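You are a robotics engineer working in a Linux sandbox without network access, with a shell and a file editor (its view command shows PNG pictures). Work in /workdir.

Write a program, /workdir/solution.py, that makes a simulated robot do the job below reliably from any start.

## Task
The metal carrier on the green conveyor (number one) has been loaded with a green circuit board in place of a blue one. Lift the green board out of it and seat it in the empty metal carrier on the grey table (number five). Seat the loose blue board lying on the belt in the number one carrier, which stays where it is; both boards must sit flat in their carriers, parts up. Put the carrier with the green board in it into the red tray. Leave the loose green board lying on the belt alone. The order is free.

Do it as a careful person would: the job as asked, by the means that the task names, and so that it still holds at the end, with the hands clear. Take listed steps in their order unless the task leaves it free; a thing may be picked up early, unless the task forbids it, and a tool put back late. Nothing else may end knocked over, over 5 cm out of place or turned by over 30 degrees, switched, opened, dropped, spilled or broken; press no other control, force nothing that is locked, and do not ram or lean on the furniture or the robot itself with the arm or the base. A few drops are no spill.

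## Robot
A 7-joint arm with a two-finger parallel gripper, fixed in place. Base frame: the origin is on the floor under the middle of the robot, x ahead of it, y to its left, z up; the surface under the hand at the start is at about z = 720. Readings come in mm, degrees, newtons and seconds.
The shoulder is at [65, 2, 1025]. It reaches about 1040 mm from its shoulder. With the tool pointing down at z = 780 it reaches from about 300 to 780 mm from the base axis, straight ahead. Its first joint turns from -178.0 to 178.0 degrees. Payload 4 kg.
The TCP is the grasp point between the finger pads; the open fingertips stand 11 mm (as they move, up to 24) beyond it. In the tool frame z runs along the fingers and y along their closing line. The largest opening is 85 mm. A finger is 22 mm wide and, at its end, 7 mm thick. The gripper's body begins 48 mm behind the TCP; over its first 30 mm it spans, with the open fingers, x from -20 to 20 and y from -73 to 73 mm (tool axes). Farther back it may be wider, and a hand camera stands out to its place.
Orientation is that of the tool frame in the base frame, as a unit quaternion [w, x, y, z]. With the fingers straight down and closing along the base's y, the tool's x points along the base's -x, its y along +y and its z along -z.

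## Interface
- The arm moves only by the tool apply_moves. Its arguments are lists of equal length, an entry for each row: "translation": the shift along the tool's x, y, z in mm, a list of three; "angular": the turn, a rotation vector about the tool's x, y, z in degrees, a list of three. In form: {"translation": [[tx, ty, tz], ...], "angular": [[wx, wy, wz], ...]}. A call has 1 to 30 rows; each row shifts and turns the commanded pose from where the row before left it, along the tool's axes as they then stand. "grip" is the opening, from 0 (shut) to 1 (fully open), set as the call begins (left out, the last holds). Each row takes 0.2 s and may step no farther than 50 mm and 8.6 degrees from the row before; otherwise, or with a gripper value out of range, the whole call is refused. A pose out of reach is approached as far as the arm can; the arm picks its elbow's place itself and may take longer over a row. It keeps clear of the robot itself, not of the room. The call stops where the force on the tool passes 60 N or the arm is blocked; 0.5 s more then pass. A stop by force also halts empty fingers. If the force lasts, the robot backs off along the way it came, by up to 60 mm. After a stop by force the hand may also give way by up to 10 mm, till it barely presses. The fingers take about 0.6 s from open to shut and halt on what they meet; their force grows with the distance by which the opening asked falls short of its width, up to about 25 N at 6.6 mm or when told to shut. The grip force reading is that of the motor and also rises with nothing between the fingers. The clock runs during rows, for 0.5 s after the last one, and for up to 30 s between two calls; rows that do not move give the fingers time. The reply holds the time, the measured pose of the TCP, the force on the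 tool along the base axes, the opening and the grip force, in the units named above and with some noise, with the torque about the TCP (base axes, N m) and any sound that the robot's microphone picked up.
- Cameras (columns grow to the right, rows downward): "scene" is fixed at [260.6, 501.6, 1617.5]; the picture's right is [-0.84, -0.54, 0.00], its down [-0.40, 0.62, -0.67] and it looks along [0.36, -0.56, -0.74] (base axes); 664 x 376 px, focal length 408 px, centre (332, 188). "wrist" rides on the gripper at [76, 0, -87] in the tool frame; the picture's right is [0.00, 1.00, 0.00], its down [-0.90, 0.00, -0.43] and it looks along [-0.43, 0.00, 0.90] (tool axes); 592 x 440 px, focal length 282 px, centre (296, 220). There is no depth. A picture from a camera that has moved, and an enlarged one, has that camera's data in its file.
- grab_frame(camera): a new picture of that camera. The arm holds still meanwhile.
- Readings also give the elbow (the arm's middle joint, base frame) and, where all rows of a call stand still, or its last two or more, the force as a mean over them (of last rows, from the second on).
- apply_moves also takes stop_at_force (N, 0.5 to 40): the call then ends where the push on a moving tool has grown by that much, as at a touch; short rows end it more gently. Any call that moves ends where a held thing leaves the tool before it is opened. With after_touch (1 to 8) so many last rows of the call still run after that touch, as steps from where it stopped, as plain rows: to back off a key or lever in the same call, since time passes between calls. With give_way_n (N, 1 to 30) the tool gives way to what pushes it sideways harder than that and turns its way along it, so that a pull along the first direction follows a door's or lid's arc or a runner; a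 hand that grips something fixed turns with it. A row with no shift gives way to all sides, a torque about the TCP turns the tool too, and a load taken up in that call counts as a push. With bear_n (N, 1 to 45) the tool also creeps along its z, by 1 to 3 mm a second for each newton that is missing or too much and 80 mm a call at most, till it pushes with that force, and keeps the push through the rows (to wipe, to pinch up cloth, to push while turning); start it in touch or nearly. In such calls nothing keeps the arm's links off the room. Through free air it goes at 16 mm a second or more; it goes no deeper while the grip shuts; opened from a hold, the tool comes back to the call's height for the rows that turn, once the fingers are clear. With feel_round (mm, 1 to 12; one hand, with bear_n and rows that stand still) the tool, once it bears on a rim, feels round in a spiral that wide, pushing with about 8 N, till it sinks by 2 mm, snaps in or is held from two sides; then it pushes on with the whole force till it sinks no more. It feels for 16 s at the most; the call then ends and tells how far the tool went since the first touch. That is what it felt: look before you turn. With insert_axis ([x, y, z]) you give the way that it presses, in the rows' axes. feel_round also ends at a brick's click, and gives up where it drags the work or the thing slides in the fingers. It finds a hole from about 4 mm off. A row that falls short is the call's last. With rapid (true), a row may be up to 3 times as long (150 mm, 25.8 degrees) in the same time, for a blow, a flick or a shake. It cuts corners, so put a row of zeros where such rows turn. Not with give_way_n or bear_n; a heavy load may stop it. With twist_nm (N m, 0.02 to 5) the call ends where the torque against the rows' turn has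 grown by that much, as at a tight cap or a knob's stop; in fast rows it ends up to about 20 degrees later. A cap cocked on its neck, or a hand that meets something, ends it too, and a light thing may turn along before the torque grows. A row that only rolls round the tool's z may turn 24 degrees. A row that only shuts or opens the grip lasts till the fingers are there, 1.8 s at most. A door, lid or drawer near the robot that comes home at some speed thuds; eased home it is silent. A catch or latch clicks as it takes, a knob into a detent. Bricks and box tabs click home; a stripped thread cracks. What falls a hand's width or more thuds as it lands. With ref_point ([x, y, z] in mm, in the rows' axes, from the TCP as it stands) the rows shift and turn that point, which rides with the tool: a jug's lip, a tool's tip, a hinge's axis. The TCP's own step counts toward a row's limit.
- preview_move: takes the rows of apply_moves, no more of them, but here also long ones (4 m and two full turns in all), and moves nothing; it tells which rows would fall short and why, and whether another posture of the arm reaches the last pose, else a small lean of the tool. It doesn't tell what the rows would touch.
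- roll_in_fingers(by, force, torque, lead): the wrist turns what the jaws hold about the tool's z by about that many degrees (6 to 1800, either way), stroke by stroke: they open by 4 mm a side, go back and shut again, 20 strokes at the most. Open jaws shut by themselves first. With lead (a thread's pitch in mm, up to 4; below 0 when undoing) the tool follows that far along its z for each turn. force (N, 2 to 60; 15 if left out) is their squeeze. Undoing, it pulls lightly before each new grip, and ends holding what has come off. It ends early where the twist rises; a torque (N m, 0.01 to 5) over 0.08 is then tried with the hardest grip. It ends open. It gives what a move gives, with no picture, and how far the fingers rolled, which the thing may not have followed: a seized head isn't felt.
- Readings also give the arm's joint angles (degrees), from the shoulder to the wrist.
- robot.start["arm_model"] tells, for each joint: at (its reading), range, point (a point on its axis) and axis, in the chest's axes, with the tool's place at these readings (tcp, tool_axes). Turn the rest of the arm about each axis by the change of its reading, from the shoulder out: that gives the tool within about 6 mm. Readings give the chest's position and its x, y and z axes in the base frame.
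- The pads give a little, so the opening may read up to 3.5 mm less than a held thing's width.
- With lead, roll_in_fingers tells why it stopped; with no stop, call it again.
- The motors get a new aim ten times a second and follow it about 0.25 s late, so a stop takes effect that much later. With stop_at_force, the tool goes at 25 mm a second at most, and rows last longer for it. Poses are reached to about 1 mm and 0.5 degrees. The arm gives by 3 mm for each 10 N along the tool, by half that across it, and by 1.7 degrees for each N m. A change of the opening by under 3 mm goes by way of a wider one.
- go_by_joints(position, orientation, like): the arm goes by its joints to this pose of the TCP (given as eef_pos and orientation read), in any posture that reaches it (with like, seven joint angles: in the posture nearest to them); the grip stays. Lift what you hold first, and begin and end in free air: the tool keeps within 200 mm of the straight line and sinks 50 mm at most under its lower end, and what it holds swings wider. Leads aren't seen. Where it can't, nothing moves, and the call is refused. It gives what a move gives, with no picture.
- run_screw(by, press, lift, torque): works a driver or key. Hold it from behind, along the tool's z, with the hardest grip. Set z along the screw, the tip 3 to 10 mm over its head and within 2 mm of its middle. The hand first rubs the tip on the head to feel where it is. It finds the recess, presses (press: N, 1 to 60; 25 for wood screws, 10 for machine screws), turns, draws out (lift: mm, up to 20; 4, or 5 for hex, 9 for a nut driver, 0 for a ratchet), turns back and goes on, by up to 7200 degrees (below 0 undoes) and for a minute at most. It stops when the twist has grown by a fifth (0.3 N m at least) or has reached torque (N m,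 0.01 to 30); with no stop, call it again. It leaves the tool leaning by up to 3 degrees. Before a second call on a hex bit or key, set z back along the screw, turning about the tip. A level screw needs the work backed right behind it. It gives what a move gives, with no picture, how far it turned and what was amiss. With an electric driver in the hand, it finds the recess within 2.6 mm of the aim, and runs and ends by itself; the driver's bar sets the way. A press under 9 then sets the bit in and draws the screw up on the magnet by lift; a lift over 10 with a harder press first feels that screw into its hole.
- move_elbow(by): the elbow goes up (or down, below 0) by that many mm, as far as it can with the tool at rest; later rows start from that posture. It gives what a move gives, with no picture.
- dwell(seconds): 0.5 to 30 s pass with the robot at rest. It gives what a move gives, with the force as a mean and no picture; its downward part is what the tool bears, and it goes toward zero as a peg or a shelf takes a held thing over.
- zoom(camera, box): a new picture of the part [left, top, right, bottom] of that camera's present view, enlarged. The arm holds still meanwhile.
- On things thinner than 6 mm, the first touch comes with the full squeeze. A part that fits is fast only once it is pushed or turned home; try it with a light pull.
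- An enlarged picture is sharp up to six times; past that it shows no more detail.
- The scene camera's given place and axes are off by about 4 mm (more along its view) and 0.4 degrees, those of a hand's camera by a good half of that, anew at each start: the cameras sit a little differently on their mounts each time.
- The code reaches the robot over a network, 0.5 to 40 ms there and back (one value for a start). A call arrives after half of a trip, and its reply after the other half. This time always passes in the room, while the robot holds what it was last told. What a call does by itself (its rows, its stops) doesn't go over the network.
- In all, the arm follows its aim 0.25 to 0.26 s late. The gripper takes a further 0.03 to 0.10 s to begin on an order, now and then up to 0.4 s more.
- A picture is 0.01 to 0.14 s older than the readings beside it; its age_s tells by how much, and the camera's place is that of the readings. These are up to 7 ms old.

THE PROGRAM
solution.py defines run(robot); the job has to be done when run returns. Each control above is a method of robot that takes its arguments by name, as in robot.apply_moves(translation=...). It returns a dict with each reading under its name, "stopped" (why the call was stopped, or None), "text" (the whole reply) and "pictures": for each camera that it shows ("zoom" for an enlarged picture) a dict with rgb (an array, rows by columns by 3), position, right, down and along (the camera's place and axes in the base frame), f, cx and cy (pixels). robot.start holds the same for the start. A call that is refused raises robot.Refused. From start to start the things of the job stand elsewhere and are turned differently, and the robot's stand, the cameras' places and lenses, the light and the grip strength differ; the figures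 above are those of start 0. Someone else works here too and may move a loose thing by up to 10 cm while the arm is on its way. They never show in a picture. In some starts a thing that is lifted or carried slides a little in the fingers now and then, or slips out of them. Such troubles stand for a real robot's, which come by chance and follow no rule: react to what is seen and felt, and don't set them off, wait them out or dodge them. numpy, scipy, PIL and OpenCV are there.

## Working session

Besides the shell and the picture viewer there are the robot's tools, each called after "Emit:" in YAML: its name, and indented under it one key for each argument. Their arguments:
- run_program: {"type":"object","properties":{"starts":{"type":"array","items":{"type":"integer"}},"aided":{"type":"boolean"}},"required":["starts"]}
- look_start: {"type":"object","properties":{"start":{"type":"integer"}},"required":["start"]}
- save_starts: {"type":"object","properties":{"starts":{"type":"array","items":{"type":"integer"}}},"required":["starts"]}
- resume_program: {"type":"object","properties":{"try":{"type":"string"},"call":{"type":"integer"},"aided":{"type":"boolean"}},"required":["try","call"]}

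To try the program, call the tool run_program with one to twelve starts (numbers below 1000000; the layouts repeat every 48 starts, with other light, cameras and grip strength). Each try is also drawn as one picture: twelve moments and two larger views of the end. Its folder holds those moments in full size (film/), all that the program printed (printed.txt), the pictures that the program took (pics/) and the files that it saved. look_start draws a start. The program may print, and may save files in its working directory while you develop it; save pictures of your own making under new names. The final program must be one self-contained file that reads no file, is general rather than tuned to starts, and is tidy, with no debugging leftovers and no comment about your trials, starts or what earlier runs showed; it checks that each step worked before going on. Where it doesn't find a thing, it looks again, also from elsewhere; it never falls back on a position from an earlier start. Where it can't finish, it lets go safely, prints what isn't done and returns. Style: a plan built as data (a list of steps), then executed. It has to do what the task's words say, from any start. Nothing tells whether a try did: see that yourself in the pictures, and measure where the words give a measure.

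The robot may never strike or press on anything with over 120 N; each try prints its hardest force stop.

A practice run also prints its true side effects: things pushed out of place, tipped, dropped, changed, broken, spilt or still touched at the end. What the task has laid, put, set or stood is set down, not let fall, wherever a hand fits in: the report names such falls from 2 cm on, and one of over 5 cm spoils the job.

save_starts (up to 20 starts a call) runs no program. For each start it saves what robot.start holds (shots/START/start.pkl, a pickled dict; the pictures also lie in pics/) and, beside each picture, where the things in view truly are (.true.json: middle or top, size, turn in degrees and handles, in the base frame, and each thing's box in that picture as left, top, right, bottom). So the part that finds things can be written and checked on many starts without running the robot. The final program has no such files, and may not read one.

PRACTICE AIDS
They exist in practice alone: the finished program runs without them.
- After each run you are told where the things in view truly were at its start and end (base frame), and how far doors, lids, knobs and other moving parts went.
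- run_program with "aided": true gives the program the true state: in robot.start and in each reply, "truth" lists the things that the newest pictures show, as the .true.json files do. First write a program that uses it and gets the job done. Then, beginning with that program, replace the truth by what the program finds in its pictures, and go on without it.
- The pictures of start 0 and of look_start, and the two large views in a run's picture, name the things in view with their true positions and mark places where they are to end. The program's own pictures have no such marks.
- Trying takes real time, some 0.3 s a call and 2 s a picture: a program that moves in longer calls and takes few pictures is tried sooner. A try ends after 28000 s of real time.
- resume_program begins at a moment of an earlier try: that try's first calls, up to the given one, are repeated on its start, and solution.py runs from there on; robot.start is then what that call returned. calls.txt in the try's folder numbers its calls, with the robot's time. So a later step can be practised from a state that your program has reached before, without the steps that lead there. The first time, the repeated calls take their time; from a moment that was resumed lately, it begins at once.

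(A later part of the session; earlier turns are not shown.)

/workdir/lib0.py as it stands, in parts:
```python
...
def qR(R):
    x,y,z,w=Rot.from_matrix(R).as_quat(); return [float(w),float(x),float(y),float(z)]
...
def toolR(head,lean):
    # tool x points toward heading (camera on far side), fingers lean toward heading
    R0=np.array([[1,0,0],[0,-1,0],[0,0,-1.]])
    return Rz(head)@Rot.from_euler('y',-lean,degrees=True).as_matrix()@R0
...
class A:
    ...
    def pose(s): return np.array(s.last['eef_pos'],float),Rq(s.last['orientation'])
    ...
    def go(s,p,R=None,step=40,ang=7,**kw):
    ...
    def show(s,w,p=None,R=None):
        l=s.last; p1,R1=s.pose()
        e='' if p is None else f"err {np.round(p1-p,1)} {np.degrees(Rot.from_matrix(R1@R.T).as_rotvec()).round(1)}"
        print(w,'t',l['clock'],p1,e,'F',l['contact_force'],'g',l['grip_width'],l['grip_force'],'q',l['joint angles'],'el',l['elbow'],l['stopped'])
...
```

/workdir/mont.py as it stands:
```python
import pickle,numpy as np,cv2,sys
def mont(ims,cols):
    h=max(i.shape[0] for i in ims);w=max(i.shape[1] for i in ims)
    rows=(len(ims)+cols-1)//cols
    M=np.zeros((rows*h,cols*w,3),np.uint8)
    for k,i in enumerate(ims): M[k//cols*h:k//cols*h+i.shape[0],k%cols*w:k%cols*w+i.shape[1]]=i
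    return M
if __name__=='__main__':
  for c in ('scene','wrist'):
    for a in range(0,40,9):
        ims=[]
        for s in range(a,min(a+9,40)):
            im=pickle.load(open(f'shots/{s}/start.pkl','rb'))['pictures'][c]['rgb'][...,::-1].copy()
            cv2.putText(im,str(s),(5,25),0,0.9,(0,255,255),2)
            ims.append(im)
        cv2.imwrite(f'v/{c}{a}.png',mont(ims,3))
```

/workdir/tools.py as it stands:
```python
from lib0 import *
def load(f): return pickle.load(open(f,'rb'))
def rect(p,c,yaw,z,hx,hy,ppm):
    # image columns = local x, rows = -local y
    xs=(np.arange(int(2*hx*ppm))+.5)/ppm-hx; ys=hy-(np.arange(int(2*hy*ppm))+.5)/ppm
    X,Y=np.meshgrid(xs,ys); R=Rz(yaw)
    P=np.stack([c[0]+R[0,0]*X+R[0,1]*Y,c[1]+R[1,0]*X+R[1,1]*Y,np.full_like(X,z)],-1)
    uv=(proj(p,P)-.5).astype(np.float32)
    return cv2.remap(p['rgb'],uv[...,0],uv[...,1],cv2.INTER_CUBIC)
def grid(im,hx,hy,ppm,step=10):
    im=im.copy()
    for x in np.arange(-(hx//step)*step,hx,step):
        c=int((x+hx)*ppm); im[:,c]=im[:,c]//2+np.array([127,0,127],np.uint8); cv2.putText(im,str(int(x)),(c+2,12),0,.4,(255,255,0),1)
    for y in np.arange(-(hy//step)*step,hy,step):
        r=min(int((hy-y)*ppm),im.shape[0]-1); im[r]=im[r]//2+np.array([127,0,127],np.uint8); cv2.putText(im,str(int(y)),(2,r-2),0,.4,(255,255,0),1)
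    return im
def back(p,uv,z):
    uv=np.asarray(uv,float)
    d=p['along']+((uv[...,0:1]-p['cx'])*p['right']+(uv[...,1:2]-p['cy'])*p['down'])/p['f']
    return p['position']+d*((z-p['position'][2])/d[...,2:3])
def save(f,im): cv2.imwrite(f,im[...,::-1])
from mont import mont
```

View /workdir/v/a.png

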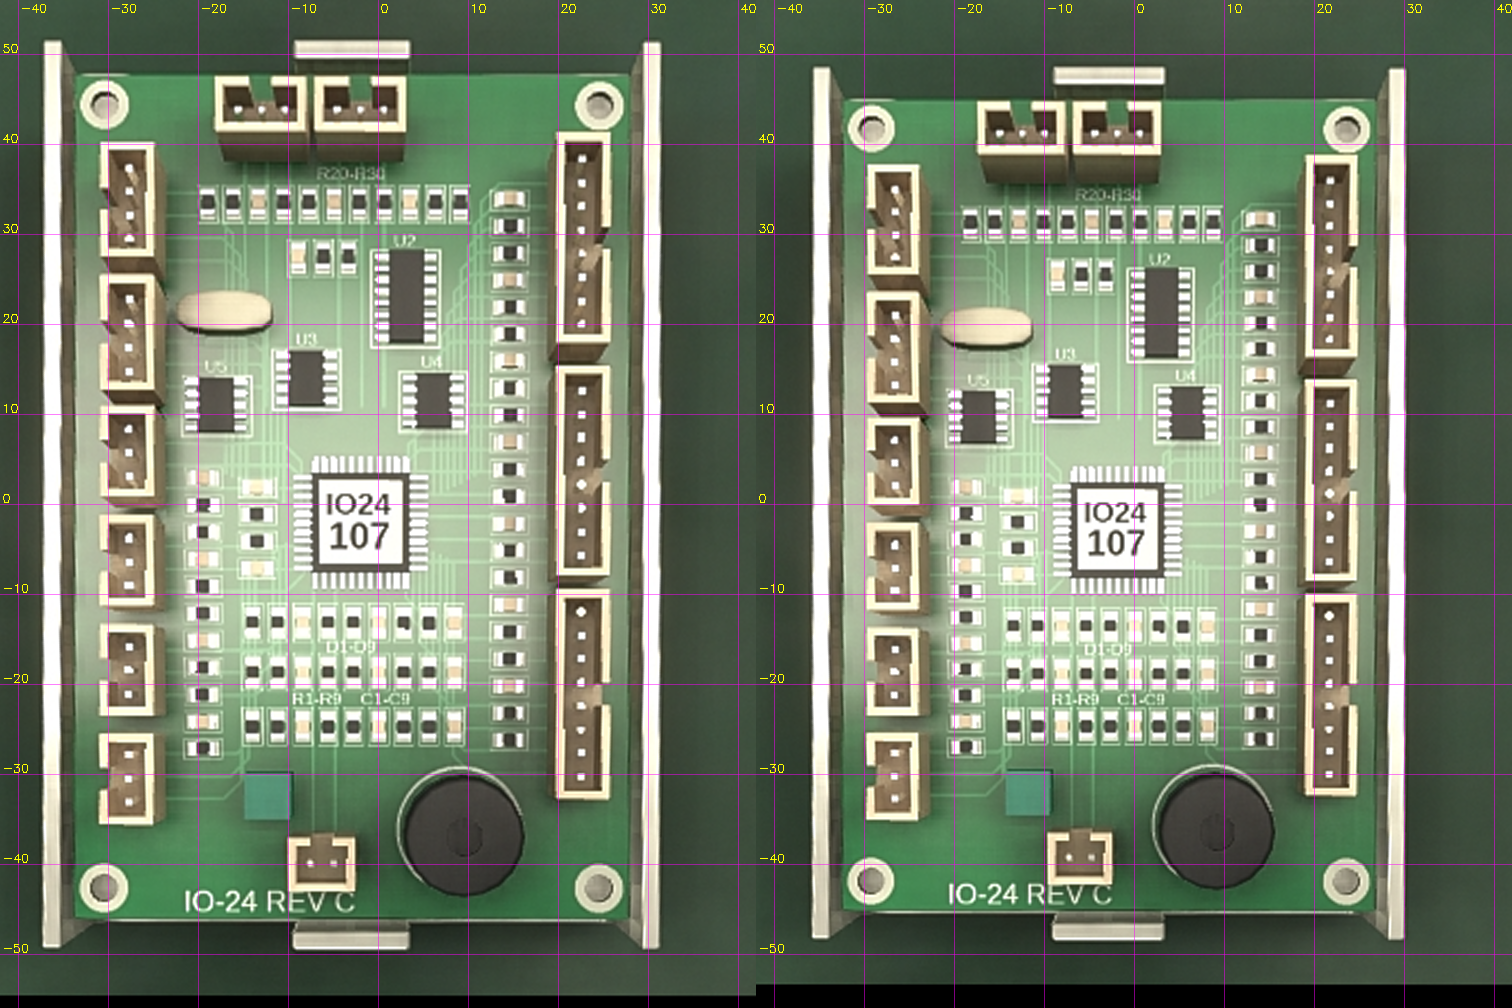

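```bash
cd /workdir; cat lib0.py > solution.py; cat >> solution.py <<'E'
def run(robot):
    a=A(robot)
    a.go([400,0,1100],toolR(90,0))
    a.go([420,30,900],toolR(0,0))
    for lean in (0,30):
      for g in (1,0.8,0.64,0.15,0):
        a.go([400,30,765],toolR(0,lean),grip=g)
        a.go([400,30,750])
        r=a.go([400,30,715],step=1.5,stop_at_force=3)
        r=robot.dwell(seconds=0.6); a.last=r; a.show('TOUCH lean %d g %.2f'%(lean,g))
        if g==1: print(r['text'])
    a.go([400,30,800],toolR(0,20),grip=1)
    for k in range(4): a.go([400,30,800],toolR(0,20))
    for k in range(3):
        a.last=robot.dwell(seconds=0.6); a.show('dwell')
    for d in ([.3,0,0],[.3,0,0],[.3,0,0],[-.3,0,0],[-.3,0,0],[-.3,0,0],[0,.3,0],[0,.3,0],[0,.3,0],[0,-.3,0],[0,-.3,0],[0,-.3,0],[0,0,0],[0,0,0]):
        a.last=robot.apply_moves(translation=[d],angular=[[0,0,0]]); a.show(str(d))
E
```

```text
(no output)
```

Emit:
run_program:
  starts: [0]
  aided: true

```text
start 0: the program ran to its end; ended at 77 s after 64 calls; force stops 0; side effects: none; picture: runs/005_start0/film.png
truly, at the start (base frame, mm): circuit board middle [853.0, -48.0, 878.0], turned -90.0 degrees; seat of the number five carrier top [541.0, 173.0, 743.0], turned -34.0 degrees; circuit board middle [805.0, 259.0, 857.0], turned 140.0 degrees; seat of the number one carrier top [853.0, -48.0, 873.0], turned -90.0 degrees; number five board carrier middle [541.0, 173.0, 733.0], turned -34.0 degrees; reject tray top [470.0, -133.0, 723.0], turned -85.0 degrees; right switch lead middle [674.0, -83.0, 853.0]; right cylinder cable middle [682.0, -41.0, 851.0]; reject tray middle [470.0, -133.0, 737.0], turned -85.0 degrees
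truly, at the end (base frame, mm): circuit board middle [853.0, -48.0, 878.0], turned -90.0 degrees; seat of the number five carrier top [541.0, 173.0, 743.0], turned -34.0 degrees; circuit board middle [805.0, 259.0, 857.0], turned 140.0 degrees; seat of the number one carrier top [853.0, -48.0, 873.0], turned -90.0 degrees; number five board carrier middle [541.0, 173.0, 733.0], turned -34.0 degrees; reject tray top [470.0, -133.0, 723.0], turned -85.0 degrees; reject tray middle [470.0, -133.0, 737.0], turned -85.0 degrees; right amplifier lead middle [686.0, 93.0, 814.0]; right cylinder cable middle [682.0, -41.0, 851.0]; right switch lead middle [674.0, -83.0, 853.0]; left fibre loop middle [689.0, 361.0, 830.0]
truly, parts that move: right near clamp jaw slides from 0 (shut) to 60 (open) mm: 0.3 at the start, 0.3 to 0.3 on the way, 0.3 at the end
5.1 0.1 q [175.7, -26.7, 171.9, 145.0, 157.7, 12.3, -159.4] el [247.1, 0.7, 1402.5] None
dwell t 65.5 [400.1  30.8 800.4]  F [-0.4, 0.4, -0.3] g 85.1 0.1 q [175.7, -26.7, 171.9, 145.0, 157.7, 12.3, -159.4] el [247.1, 0.7, 1402.5] None
dwell t 66.6 [400.1  30.7 800.4]  F [0.2, 0.1, 0.5] g 85.1 0.0 q [175.7, -26.7, 171.9, 145.0, 157.7, 12.3, -159.4] el [247.1, 0.7, 1402.5] None
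[0.3, 0, 0] t 67.3 [400.6  29.9 800.4]  F [0.5, -0.2, -0.4] g 85.1 0.0 q [175.4, -26.7, 171.8, 144.9, 157.8, 12.2, -159.3] el [248.6, 3.3, 1401.2] None
[0.3, 0, 0] t 68.0 [400.5  29.9 800.3]  F [0.2, 0.1, 0.6] g 85.1 0.0 q [175.4, -26.7, 171.8, 144.9, 157.8, 12.2, -159.3] el [248.6, 3.3, 1401.2] None
[0.3, 0, 0] t 68.8 [400.5  29.9 800.3]  F [-0.4, 0.2, 0.2] g 85.1 0.1 q [175.4, -26.7, 171.8, 144.9, 157.8, 12.2, -159.3] el [248.6, 3.3, 1401.2] None
[-0.3, 0, 0] t 69.5 [400.6  30.  801.4]  F [0.1, -0.2, 0.3] g 85.1 0.0 q [175.5, -26.5, 172.0, 144.8, 157.6, 11.9, -159.2] el [245.7, 1.7, 1400.7] None
[-0.3, 0, 0] t 70.2 [400.6  30.  801.4]  F [-0.5, 0.0, 0.1] g 85.1 0.2 q [175.5, -26.5, 172.0, 144.8, 157.6, 11.9, -159.1] el [246.2, 3.1, 1401.3] None
[-0.3, 0, 0] t 71.0 [400.3  29.9 800.6]  F [0.5, 0.6, 0.1] g 85.1 0.1 q [175.4, -26.7, 171.8, 144.9, 157.6, 12.2, -159.2] el [249.2, 1.9, 1399.7] None
[0, 0.3, 0] t 71.7 [400.4  29.9 800.6]  F [-1.3, -0.2, -0.8] g 85.1 0.0 q [175.4, -26.7, 171.8, 144.9, 157.6, 12.2, -159.2] el [249.2, 1.9, 1399.7] None
[0, 0.3, 0] t 72.4 [400.4  29.8 800.6]  F [0.3, 0.5, 0.3] g 85.1 0.0 q [175.4, -26.7, 171.8, 144.9, 157.6, 12.2, -159.2] el [249.2, 1.9, 1399.7] None
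[0, 0.3, 0] t 73.2 [400.4  29.8 800.6]  F [0.2, -0.6, 0.4] g 85.1 0.0 q [175.4, -26.7, 171.8, 144.9, 157.6, 12.2, -159.2] el [249.2, 1.9, 1399.7] None
[0, -0.3, 0] t 73.9 [400.4  29.8 800.6]  F [-0.5, 0.5, -0.3] g 85.1 0.2 q [175.4, -26.7, 171.8, 144.9, 157.6, 12.2, -159.2] el [249.2, 1.9, 1399.7] None
[0, -0.3, 0] t 74.6 [399.7  29.7 800.3]  F [-0.4, 0.2, -0.3] g 85.1 0.1 q [175.1, -26.7, 171.6, 145.1, 157.7, 12.4, -159.2] el [250.8, 7.2, 1400.1] None
[0, -0.3, 0] t 75.3 [399.8  29.6 800.3]  F [-0.3, -0.2, 0.3] g 85.1 0.1 q [175.2, -26.7, 171.6, 145.1, 157.7, 12.4, -159.2] el [250.8, 7.2, 1400.1] None
[0, 0, 0] t 76.1 [399.8  29.6 800.3]  F [-0.2, -0.5, 0.7] g 85.1 0.2 q [175.2, -26.7, 171.6, 145.1, 157.7, 12.4, -159.2] el [250.8, 7.2, 1400.1] None
[0, 0, 0] t 76.8 [399.8  29.6 800.3]  F [0.5, -0.3, -0.4] g 85.1 0.0 q [175.2, -26.7, 171.6, 145.1, 157.7, 12.4, -159.2] el [250.8, 7.2, 1400.1] None
```

```bash
cd /workdir; cut -c1-260 runs/005_start0/printed.txt | head -75
```

```text
go t 3.2 [ 3.998e+02 -1.000e-01  1.099e+03] err [-0.2 -0.1 -1. ] [-0.2  0.   0. ] F [1.2, -0.2, -0.4] g 85.3 0.0 q [107.0, -11.8, 95.8, 94.5, 11.8, 84.4, 77.8] el [94.9, -73.6, 1437.4] None
go t 6.4 [419.6  30.8 901. ] err [-0.4  0.8  1. ] [ 0.1 -0.2  0.2] F [0.9, 0.1, 1.1] g 85.3 0.0 q [147.7, -22.6, 135.9, 116.2, 20.8, 48.9, -23.2] el [201.8, -70.2, 1416.6] None
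go t 8.5 [401.5  29.6 765.3] err [ 1.5 -0.4  0.3] [0.1 0.1 0.1] F [0.3, -0.4, -0.7] g 85.3 0.0 q [157.1, -39.4, 146.9, 127.0, 49.2, 27.1, -49.7] el [309.9, -87.8, 1350.6] None
go t 9.2 [398.4  29.7 748.6] err [-1.6 -0.3 -1.4] [ 0.1  0.  -0.1] F [-0.7, 0.1, 0.4] g 85.3 0.1 q [157.8, -42.0, 147.8, 127.8, 55.7, 25.3, -55.8] el [322.5, -89.9, 1338.1] None
go t 12.6 [401.2  30.9 730.8] err [ 1.2  0.9 15.8] [-0.1 -0.   0.1] F [0.3, 0.3, 0.9] g 85.3 0.1 q [154.8, -47.3, 142.5, 127.8, 68.0, 28.7, -67.5] el [344.3, -115.9, 1311.8] stopped in row 14: the force on the tool changed by as much as was asked; the commande
TOUCH lean 0 g 1.00 t 13.7 [401.3  30.8 730.8]  F [0.2, -0.8, 1.0] g 85.3 0.2 q [154.7, -47.3, 142.5, 127.8, 68.0, 28.7, -67.4] el [342.7, -115.6, 1314.0] None
clock: 13.7
eef_pos: [401.3, 30.8, 730.8]
orientation: [-0.001, 1.0, 0.001, -0.001]
contact_force: [0.2, -0.8, 1.0]
mean force: [0.27, 0.48, 0.45]
torque: [0.01, 0.0, 0.01]
grip_width: 85.3
grip_force: 0.2
joint angles: [154.7, -47.3, 142.5, 127.8, 68.0, 28.7, -67.4]
elbow: [342.7, -115.6, 1314.0]
chest position: [-0.3, -0.2, 1024.8]
chest axes: [[1.0, 0.0, 0.0], [0.0, 1.0, 0.0], [0.0, 0.0, 1.0]]
go t 14.5 [399.2  30.4 764.1] err [-0.8  0.4 -0.9] [ 0.1 -0.1 -0.3] F [-0.2, 0.5, 0.3] g 68.2 0.1 q [150.3, -43.5, 135.8, 127.8, 60.6, 33.4, -61.9] el [317.6, -128.1, 1330.3] None
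go t 15.2 [400.   28.8 749.3] err [ 0.  -1.2 -0.7] [ 0.   0.2 -0.1] F [-0.7, 0.2, 0.1] g 68.2 0.1 q [151.6, -45.4, 138.3, 127.8, 63.8, 31.7, -64.1] el [327.8, -123.9, 1321.7] None
go t 18.2 [401.2  28.5 737. ] err [ 1.2 -1.5 22. ] [-0.  -0.1 -0. ] F [0.4, 0.3, 1.2] g 68.2 0.1 q [153.3, -46.9, 140.8, 127.8, 67.0, 30.0, -66.8] el [340.1, -120.1, 1317.2] stopped in row 12: the force on the tool changed by as much as was asked; the commande
TOUCH lean 0 g 0.80 t 19.3 [401.2  28.4 737. ]  F [-0.6, 0.5, 1.3] g 68.2 0.1 q [153.3, -46.9, 140.8, 127.8, 67.0, 30.0, -66.8] el [340.1, -120.1, 1317.2] None
go t 20.0 [400.   31.  765.4] err [0.  1.  0.4] [ 0.  -0.1  0. ] F [-0.5, 0.3, -0.6] g 54.5 0.0 q [149.9, -43.7, 134.9, 127.7, 60.9, 34.1, -61.9] el [315.3, -132.4, 1333.8] None
go t 20.7 [399.9  31.5 750.9] err [-0.1  1.5  0.9] [-0.   0.1  0.1] F [-0.2, 0.4, -0.1] g 54.5 0.0 q [151.8, -45.4, 137.6, 127.8, 64.2, 32.2, -64.6] el [328.5, -126.9, 1325.7] None
go t 22.8 [399.   30.1 740.1] err [-1.   0.1 25.1] [0. 0. 0.] F [-0.3, 0.2, 0.2] g 54.5 0.1 q [152.9, -46.6, 139.7, 128.2, 67.1, 30.7, -66.9] el [338.5, -125.2, 1314.2] stopped in row 8: the force on the tool changed by as much as was asked; the commanded pose
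TOUCH lean 0 g 0.64 t 23.9 [398.4  29.5 740.1]  F [0.2, -0.4, 0.3] g 54.5 0.1 q [152.8, -46.5, 139.8, 128.3, 67.3, 30.5, -67.1] el [338.5, -125.2, 1314.2] None
go t 25.9 [399.3  31.7 766. ] err [-0.7  1.7  1. ] [0.  0.1 0.1] F [0.0, -0.5, -0.4] g 12.7 0.0 q [149.5, -44.0, 134.1, 127.6, 61.0, 34.7, -62.0] el [314.7, -132.0, 1330.0] None
go t 26.8 [400.1  29.9 748.9] err [ 0.1 -0.1 -1.1] [ 0.1  0.  -0. ] F [0.1, -0.3, 0.2] g 12.7 0.1 q [151.3, -45.9, 137.3, 127.8, 65.0, 32.5, -65.0] el [327.8, -128.9, 1319.3] None
go t 28.4 [401.1  28.4 744.3] err [ 1.1 -1.6 29.3] [-0.1 -0.   0. ] F [-1.3, -0.5, 0.7] g 12.7 0.0 q [151.6, -46.5, 138.1, 127.7, 66.1, 32.0, -65.7] el [333.4, -128.0, 1317.5] stopped in row 5: the force on the tool changed by as much as was asked; the command
TOUCH lean 0 g 0.15 t 29.6 [401.1  28.5 744.3]  F [-0.1, -0.8, 0.1] g 12.7 0.1 q [151.6, -46.5, 138.1, 127.7, 66.1, 32.0, -65.7] el [333.4, -128.0, 1317.5] None
go t 30.5 [400.5  30.5 765.5] err [0.5 0.5 0.5] [0.  0.  0.1] F [-0.1, -0.5, 0.9] g 0.0 20.3 q [149.2, -44.3, 133.7, 127.4, 61.3, 35.1, -62.2] el [317.2, -133.0, 1330.1] None
go t 31.3 [399.6  30.2 749.1] err [-0.4  0.2 -0.9] [-0.   0.1 -0. ] F [0.0, 0.7, -0.2] g 0.0 20.3 q [151.1, -46.1, 136.9, 127.9, 65.4, 32.8, -65.5] el [328.1, -131.5, 1321.0] None
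go t 32.8 [400.5  28.9 743.7] err [ 0.5 -1.1 28.7] [0. 0. 0.] F [-0.5, -0.8, 1.0] g 0.0 19.8 q [151.4, -46.8, 137.7, 127.8, 66.6, 32.2, -66.2] el [335.7, -130.8, 1315.1] stopped in row 5: the force on the tool changed by as much as was asked; the commanded pos
TOUCH lean 0 g 0.00 t 33.9 [400.6  28.8 743.7]  F [-0.7, 0.2, -0.2] g 0.0 19.3 q [151.4, -46.8, 137.7, 127.8, 66.6, 32.2, -66.2] el [334.1, -135.3, 1317.3] None
go t 36.7 [398.7  29.6 756.9] err [-1.3 -0.4 -8.1] [-0.1 12.1 -0.3] F [0.2, -0.9, -1.1] g 85.1 0.0 q [170.0, -37.3, 164.5, 145.0, 152.7, 21.7, -154.1] el [310.1, -28.3, 1362.4] None
go t 37.4 [399.6  30.2 749.8] err [-0.4  0.2 -0.2] [0. 0. 0.] F [1.1, 0.0, -0.8] g 85.1 0.1 q [169.7, -39.2, 163.8, 144.9, 152.7, 23.6, -154.0] el [321.0, -29.2, 1352.9] None
go t 40.4 [400.8  29.5 733.7] err [ 0.8 -0.5 18.7] [ 0.1 -0.   0. ] F [0.0, 0.8, 0.5] g 85.1 0.0 q [165.8, -44.2, 158.5, 145.0, 148.8, 29.3, -149.3] el [345.4, -54.8, 1329.0] stopped in row 12: the force on the tool changed by as much as was asked; the command
TOUCH lean 30 g 1.00 t 41.5 [400.8  29.6 733.7]  F [0.5, -0.5, 0.1] g 85.1 0.0 q [165.9, -44.2, 158.5, 145.0, 148.8, 29.3, -149.3] el [345.4, -54.8, 1329.0] None
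clock: 41.5
eef_pos: [400.8, 29.6, 733.7]
orientation: [0.001, 0.988, -0.002, 0.156]
contact_force: [0.5, -0.5, 0.1]
mean force: [0.15, -0.03, 0.22]
torque: [-0.01, -0.01, 0.05]
grip_width: 85.1
grip_force: 0.0
joint angles: [165.9, -44.2, 158.5, 145.0, 148.8, 29.3, -149.3]
elbow: [345.4, -54.8, 1329.0]
chest position: [-0.3, -0.2, 1024.8]
chest axes: [[1.0, 0.0, 0.0], [0.0, 1.0, 0.0], [0.0, 0.0, 1.0]]
go t 42.8 [400.3  30.3 738.9] err [  0.3   0.3 -26.1] [-0.1 11.8 -0. ] F [-3.3, 1.2, 12.4] g 69.3 4.7 q [169.1, -42.1, 162.9, 145.1, 154.0, 26.8, -154.7] el [337.4, -36.8, 1340.0] None
go t 43.8 [401.   29.3 745.2] err [ 1.  -0.7 -4.8] [-0.1 -0.  -0.2] F [0.4, -0.7, 0.5] g 70.2 0.6 q [168.9, -40.6, 162.8, 145.0, 152.4, 25.4, -153.5] el [331.0, -37.2, 1345.3] stopped in row 1: the held thing left the tool; the commanded pose is now the measur
go t 45.4 [401.   29.5 739.4] err [ 1.  -0.5 24.4] [0.1 0.1 0. ] F [-0.7, -0.5, 1.2] g 68.7 0.6 q [172.3, -41.2, 167.6, 144.9, 159.8, 25.0, -160.8] el [336.4, -16.6, 1341.6] stopped in row 6: the force on the tool changed by as much as was asked; the commanded
TOUCH lean 30 g 0.80 t 46.5 [401.4  29.4 739.5]  F [0.7, -0.4, -0.1] g 68.7 0.4 q [173.3, -41.0, 168.9, 144.8, 161.4, 24.8, -162.6] el [336.5, -14.1, 1343.3] None
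go t 47.7 [400.8  29.9 742.3] err [  0.8  -0.1 -22.7] [ 0.  11.7 -0.1] F [-0.8, 2.1, 7.6] g 55.2 2.3 q [173.1, -40.4, 168.7, 145.0, 161.5, 24.5, -162.6] el [331.9, -14.6, 1347.1] None
go t 48.5 [399.7  29.1 747.4] err [-0.3 -0.9 -2.6] [-0.1  0.1 -0.2] F [0.3, -0.3, -0.7] g 54.6 0.0 q [174.3, -38.9, 170.4, 145.0, 162.9, 22.7, -164.2] el [321.6, -5.4, 1351.7] None
go t 50.0 [401.1  29.5 742.5] err [ 1.1 -0.5 27.5] [0. 0. 0.] F [-0.3, -0.6, 0.5] g 54.6 0.0 q [172.0, -40.5, 166.9, 144.9, 158.3, 24.6, -159.6] el [333.8, -17.1, 1347.1] stopped in row 5: the force on the tool changed by as much as was asked; the commanded po
TOUCH lean 30 g 0.64 t 51.2 [401.2  29.7 742.5]  F [-0.1, 0.6, 0.1] g 54.6 0.1 q [172.1, -40.5, 167.0, 144.9, 158.3, 24.6, -159.6] el [333.8, -17.1, 1347.1] None
go t 51.9 [401.4  31.9 746.6] err [  1.4   1.9 -18.4] [ 0.1 11.4  0.1] F [-0.7, 2.9, 6.8] g 12.9 0.5 q [173.9, -39.5, 169.4, 145.1, 162.5, 23.9, -163.7] el [325.4, -11.3, 1348.6] None
go t 52.6 [400.3  28.7 747.3] err [ 0.3 -1.3 -2.7] [-0.2  0.5 -0.6] F [-0.3, -0.5, 0.2] g 12.9 0.1 q [175.2, -38.8, 171.4, 145.0, 164.2, 22.5, -165.8] el [324.5, -3.6, 1353.0] None
go t 53.9 [400.   28.8 746.3] err [ 0.  -1.2 31.3] [-0.   0.   0.1] F [0.1, -0.4, 0.8] g 12.9 0.0 q [175.1, -39.1, 171.3, 145.0, 164.0, 22.8, -165.6] el [327.8, -4.4, 1351.0] stopped in row 4: the force on the tool changed by as much as was asked; the commande
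TOUCH lean 30 g 0.15 t 55.0 [399.7  27.5 746.6]  F [-0.7, -0.3, -0.5] g 12.9 0.1 q [174.7, -39.1, 171.2, 145.1, 164.2, 22.9, -165.4] el [325.2, -4.1, 1354.2] None
go t 56.2 [399.7  27.5 746.6] err [ -0.3  -2.5 -18.4] [-0.1 11.8 -0.4] F [0.7, -0.3, -1.0] g 0.1 20.1 q [174.7, -39.1, 171.2, 145.1, 164.2, 22.9, -165.4] el [325.2, -4.1, 1354.2] None
go t 57.0 [400.6  30.  749.7] err [ 0.6  0.  -0.3] [-0.1 -0.1 -0. ] F [-0.2, -0.3, -0.3] g 0.1 20.1 q [175.4, -38.3, 171.3, 144.9, 163.3, 22.0, -165.2] el [321.0, 1.2, 1354.4] None
go t 58.3 [400.7  29.8 746.1] err [ 0.7 -0.2 31.1] [0.1 0.1 0. ] F [0.4, -0.4, -0.8] g 0.1 20.3 q [172.8, -39.6, 167.7, 144.9, 158.6, 23.7, -160.3] el [325.6, -12.6, 1347.5] stopped in row 4: the force on the tool changed by as much as was asked; the commanded
TOUCH lean 30 g 0.00 t 59.4 [400.6  29.9 746.1]  F [-0.6, 0.3, -0.8] g 0.1 20.2 q [172.8, -39.6, 167.7, 144.9, 158.6, 23.7, -160.3] el [325.6, -12.6, 1347.5] None
go t 60.3 [400.5  30.6 801.1] err [0.5 0.6 1.1] [-0.3 -0.   0.2] F [0.1, 0.6, -0.4] g 85.1 0.1 q [175.7, -26.5, 172.0, 144.9, 157.9, 12.1, -159.6] el [247.1, -0.4, 1403.3] None
go t 61.0 [399.6  30.  800.1] err [-0.4  0.   0.1] [0.1 0.3 0.1] F [-0.5, 0.1, 0.8] g 85.1 0.0 q [174.5, -26.7, 171.2, 144.9, 158.5, 11.8, -159.7] el [252.1, 2.2, 1399.4] None
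go t 61.8 [400.2  29.1 800.1] err [ 0.2 -0.9  0.1] [ 0.1  0.3 -0.3] F [-0.5, 0.7, 0.0] g 85.1 0.1 q [174.6, -26.7, 171.5, 144.8, 158.1, 11.8, -159.7] el [252.1, 2.2, 1399.4] None
go t 62.5 [400.1  29.  800.1] err [ 0.1 -1.   0.1] [ 0.1  0.3 -0.3] F [-0.4, 0.6, 0.2] g 85.1 0.2 q [174.6, -26.7, 171.5, 144.8, 158.1, 11.8, -159.7] el [252.1, 2.2, 1399.4] None
go t 63.2 [399.8  30.7 800.2] err [-0.2  0.7  0.2] [-0.3  0.1  0.2] F [0.4, 0.3, -0.1] g 85.1 0.1 q [175.7, -26.7, 171.9, 145.0, 157.7, 12.3, -159.4] el [247.1, 0.7, 1402.5] None
dwell t 64.3 [400.1  30.8 800.4]  F [-0.1, 0.3, 0.1] g 85.1 0.1 q [175.7, -26.7, 171.9, 145.0, 157.7, 12.3, -159.4] el [247.1, 0.7, 1402.5] None
dwell t 65.5 [400.1  30.8 800.4]  F [-0.4, 0.4, -0.3] g 85.1 0.1 q [175.7, -26.7, 171.9, 145.0, 157.7, 12.3, -159.4] el [247.1, 0.7, 1402.5] None
dwell t 66.6 [400.1  30.7 800.4]  F [0.2, 0.1, 0.5] g 85.1 0.0 q [175.7, -26.7, 171.9, 145.0, 157.7, 12.3, -159.4] el [247.1, 0.7, 1402.5] None
[0.3, 0, 0] t 67.3 [400.6  29.9 800.4]  F [0.5, -0.2, -0.4] g 85.1 0.0 q [175.4, -26.7, 171.8, 144.9, 157.8, 12.2, -159.3] el [248.6, 3.3, 1401.2] None
```

```bash
cd /workdir; cat >> lib0.py <<'E'
def fk(model,q,chest=np.array([0,0,1024.8])):
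    R=np.eye(3);t=np.zeros(3);pts=[]
    for a0,a,p,ax in zip(model['at'],q,model['point'],model['axis']):
        p=np.array(p);ax=np.array(ax);ax=ax/np.linalg.norm(ax)
        pts.append(R@p+t+chest)
        J=Rot.from_rotvec(ax*np.radians(a-a0)).as_matrix()
        t=t+R@(p-J@p);R=R@J
    return R@np.array(model['tcp'])+t+chest,R@np.array(model['tool_axes']).T,np.array(pts)
class B(A):
    def __init__(s,robot):
        A.__init__(s,robot); s.cmd=A.pose(s)
    def rows(s,p,R,step=40,ang=7):
        p0,R0=s.cmd
        rv=Rot.from_matrix(R0.T@R).as_rotvec()
        n=int(max(1,np.ceil(np.linalg.norm(p-p0)/step-1e-6),np.ceil(np.degrees(np.linalg.norm(rv))/ang)))
        T=[];W=[]
        for k in range(n):
            Rk=R0@Rot.from_rotvec(rv*k/n).as_matrix()
            T.append((Rk.T@(p-p0)/n).tolist());W.append(np.degrees(rv/n).tolist())
        return T,W
    def go(s,p,R=None,step=40,ang=7,**kw):
        if R is None: R=s.cmd[1]
        r=A.go(s,p,R,step,ang,**kw)
        s.cmd=s.pose() if r['stopped'] else (np.array(p,float),R)
        return r
    def joints(s,p,R,like):
        s.last=s.r.go_by_joints(position=list(map(float,p)),orientation=qR(R),like=like); s.cmd=(np.array(p,float),R); s.show('joints',np.array(p),R); print(s.last['text'])
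E
python3 - <<'E'
from tools import *
np.set_printoptions(precision=2,suppress=True)
m=load('shots/0/start.pkl')['arm_model']
for q in ([0,0,0,0,0,0,0],[0,20,0,90,0,70,0],[0,20,0,90,0,70,90],[0,20,0,90,0,70,-90],[30,20,0,90,0,70,90]):
    p,R,pts=fk(m,q);print(q,p,'x',R[:,0],'z',R[:,2]); print(pts.tolist() if q[1]==0 else '')
E
cat lib0.py > solution.py; cat >> solution.py <<'E'
def run(robot):
    a=B(robot)
    np.set_printoptions(precision=2,suppress=True)
    for j7 in (90,-90):
        p,R,_=fk(robot.start['arm_model'],[0,10,0,100,0,70,j7])
        if R[0,0]>0: like=[0,10,0,100,0,70,j7]
    a.joints([450,0,1080],toolR(0,0),like)
    for P,R in (([850,0,960],toolR(0,35)),([480,100,820],toolR(-40,0))):
        P=np.array(P,float)
        a.go([650,0,1020],toolR(0,20))
        a.go(P+[0,0,30],R)
        for rep in range(3):
            a.go(P+[0,0,20])
            for k in range(5): a.go(P+[0,0,8-2*k])
            print()
        for rep in range(3):
            a.go(P+[0,0,8]); a.go(P,step=1)
        print()
        for rep in range(3):
            a.go(P+[0,0,8]); a.go(P,step=1,stop_at_force=4)
        print()
        for k in range(8): a.go(P+[0,.5*k,0])
        for k in range(8): a.go(P+[.5*k,3.5,0])
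        print()
E
```

```text
[0, 0, 0, 0, 0, 0, 0] [  60.03    1.33 2069.47] x [-1.  0. -0.] z [-0. -0.  1.]
[[60.0, 0.0, 896.4], [59.94792221263248, -5.375619769297572, 1024.8], [60.02304324629921, -11.719572916074874, 1235.12431769841], [59.97085163689592, -5.412892592259897, 1445.5131079400223], [59.929543737070844, 0.9990967771908643, 1653.9784400362332], [59.94834175320193, 1.1693403462534206, 1759.9694333505795], [59.99726965233822, 1.3408670190047474, 1927.3693980598384]]
[0, 20, 0, 90, 0, 70, 0] [ 499.28    1.35 1003.1 ] x [ 1. -0.  0.] z [ 0.  0. -1.]

[0, 20, 0, 90, 0, 70, 90] [ 499.33    1.3  1003.1 ] x [0. 1. 0.] z [ 0.  0. -1.]

[0, 20, 0, 90, 0, 70, -90] [ 499.33    1.39 1003.1 ] x [-0. -1. -0.] z [ 0.  0. -1.]

[30, 20, 0, 90, 0, 70, 90] [ 439.82  220.79 1003.1 ] x [-0.5   0.87  0.  ] z [ 0.  0. -1.]
```

Emit:
run_program:
  starts: [0]
  aided: true

```text
start 0: the program ran to its end; ended at 99 s after 97 calls; force stops 0; side effects: none; picture: runs/006_start0/film.png
truly, at the start (base frame, mm): circuit board middle [853.0, -48.0, 878.0], turned -90.0 degrees; seat of the number five carrier top [541.0, 173.0, 743.0], turned -34.0 degrees; circuit board middle [805.0, 259.0, 857.0], turned 140.0 degrees; seat of the number one carrier top [853.0, -48.0, 873.0], turned -90.0 degrees; number five board carrier middle [541.0, 173.0, 733.0], turned -34.0 degrees; reject tray top [470.0, -133.0, 723.0], turned -85.0 degrees; right switch lead middle [674.0, -83.0, 853.0]; right cylinder cable middle [682.0, -41.0, 851.0]; reject tray middle [470.0, -133.0, 737.0], turned -85.0 degrees
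truly, at the end (base frame, mm): circuit board middle [853.0, -48.0, 878.0], turned -90.0 degrees; seat of the number five carrier top [541.0, 173.0, 743.0], turned -34.0 degrees; circuit board middle [805.0, 259.0, 857.0], turned 140.0 degrees; seat of the number one carrier top [853.0, -48.0, 873.0], turned -90.0 degrees; number five board carrier middle [541.0, 173.0, 733.0], turned -34.0 degrees; right amplifier lead middle [686.0, 93.0, 814.0]; right cylinder cable middle [682.0, -41.0, 851.0]; reject tray middle [470.0, -133.0, 737.0], turned -85.0 degrees; right switch lead middle [674.0, -83.0, 853.0]; left fibre loop middle [689.0, 361.0, 830.0]; left switch lead middle [674.0, 417.0, 853.0]; number one board carrier middle [853.0, -48.0, 863.0], turned -90.0 degrees; left cylinder cable middle [682.0, 459.0, 851.0]; left near clamp jaw middle [739.0, 435.0, 870.0], slid to 0.3 (shut 0.0, open 60.0)
truly, parts that move: right near clamp jaw slides from 0 (shut) to 60 (open) mm: 0.3 at the start, 0.3 to 0.3 on the way, 0.3 at the end; right far clamp jaw slides from 0 (shut) to 55 (open) mm: 0 at the start, 0 to 0 on the way, 0 at the end; left far clamp jaw slides from 0 (shut) to 55 (open) mm: 0 at the start, 0 to 0 on the way, 0 at the end; black stop button slides from 0 (shut) to 5 (open) mm: -0 at the start, -0 to -0 on the way, -0 at the end; red emergency stop slides from 0 (shut) to 8 (open) mm: 0 at the start, 0 to 0 on the way, 0 at the end; left near clamp jaw slides from 0 (shut) to 60 (open) mm: 0.3 at the start, 0.3 to 0.3 on the way, 0.3 at the end
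[256.3, 247.9, 1304.1] None
go t 89.1 [479.8 101.4 821.2] err [-0.2  0.4  1.2] [-0.1  0.  -0.1] F [-0.8, 0.3, -0.2] g 85.3 0.2 q [52.6, 47.9, 63.1, 108.6, -51.4, 57.8, -6.1] el [259.7, 245.9, 1303.1] None
go t 89.8 [479.7 101.3 821.2] err [-0.3 -0.2  1.2] [-0.1  0.  -0.1] F [-0.1, -0.2, 0.7] g 85.3 0.0 q [52.6, 47.9, 63.1, 108.7, -51.4, 57.8, -6.1] el [259.7, 245.9, 1303.1] None
go t 90.6 [479.1 102.4 821.6] err [-0.9  0.4  1.6] [-0.1  0.  -0.1] F [0.5, -0.2, 0.2] g 85.3 0.1 q [52.7, 47.9, 63.1, 108.7, -51.4, 57.8, -6.2] el [255.0, 246.0, 1302.6] None
go t 91.3 [479.2 102.4 821.6] err [-0.8 -0.1  1.6] [-0.1  0.  -0.1] F [0.3, 0.1, 0.1] g 85.3 0.1 q [52.7, 47.9, 63.1, 108.7, -51.4, 57.8, -6.2] el [255.0, 246.0, 1302.6] None
go t 92.0 [479.2 102.3 821.6] err [-0.8 -0.7  1.6] [-0.1  0.  -0.1] F [0.0, 0.2, -0.5] g 85.3 0.0 q [52.7, 47.9, 63.1, 108.7, -51.4, 57.8, -6.2] el [255.0, 246.0, 1302.6] None
go t 92.8 [480.1 102.8 821.5] err [ 0.1 -0.7  1.5] [-0.1  0.  -0.1] F [0.4, 0.8, -0.5] g 85.3 0.1 q [52.7, 48.0, 63.1, 108.5, -51.4, 57.9, -6.3] el [259.6, 249.0, 1303.1] None
go t 93.5 [480.  102.7 821.4] err [ 0.  -0.8  1.4] [-0.1  0.  -0.1] F [-0.6, 0.3, -0.3] g 85.3 0.0 q [52.7, 48.0, 63.1, 108.5, -51.4, 57.9, -6.3] el [259.6, 249.0, 1303.1] None
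go t 94.2 [480.2 102.6 820.6] err [-0.3 -0.9  0.6] [-0.1  0.  -0.1] F [0.2, 0.1, -0.5] g 85.3 0.1 q [52.6, 48.1, 63.0, 108.6, -51.5, 57.8, -6.2] el [259.6, 249.0, 1303.1] None
go t 94.9 [480.2 102.7 820.7] err [-0.8 -0.8  0.7] [-0.1  0.  -0.1] F [-0.6, -0.4, 0.2] g 85.3 0.0 q [52.6, 48.1, 63.0, 108.6, -51.5, 57.8, -6.2] el [259.6, 249.0, 1303.1] None
go t 95.7 [479.1 102.  821.7] err [-2.4 -1.5  1.7] [ 0.   0.  -0.1] F [0.8, -0.5, -0.2] g 85.3 0.1 q [52.7, 47.8, 63.1, 108.7, -51.3, 57.8, -6.2] el [260.3, 244.2, 1301.0] None
go t 96.4 [479.9 102.8 821.5] err [-2.1 -0.7  1.5] [-0.1  0.  -0.1] F [0.7, -1.1, 1.0] g 85.3 0.0 q [52.7, 47.9, 63.1, 108.5, -51.3, 57.9, -6.4] el [258.6, 243.4, 1300.7] None
go t 97.1 [480.9 103.3 821.5] err [-1.6 -0.2  1.5] [-0.1  0.  -0.1] F [-0.2, 0.0, 0.5] g 85.3 0.0 q [52.7, 48.0, 63.0, 108.3, -51.3, 58.0, -6.5] el [258.6, 243.4, 1300.7] None
go t 97.9 [481.4 102.6 821.5] err [-1.6 -0.9  1.5] [-0.1  0.  -0.1] F [-0.5, 0.4, -0.5] g 85.3 0.1 q [52.5, 48.0, 63.0, 108.3, -51.3, 58.0, -6.4] el [260.1, 247.0, 1301.8] None
go t 98.6 [482.2 103.  821.5] err [-1.3 -0.5  1.5] [-0.1  0.  -0.1] F [-0.5, -0.4, -0.5] g 85.3 0.1 q [52.5, 48.1, 63.0, 108.1, -51.3, 58.1, -6.5] el [257.8, 243.4, 1303.1] None
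```

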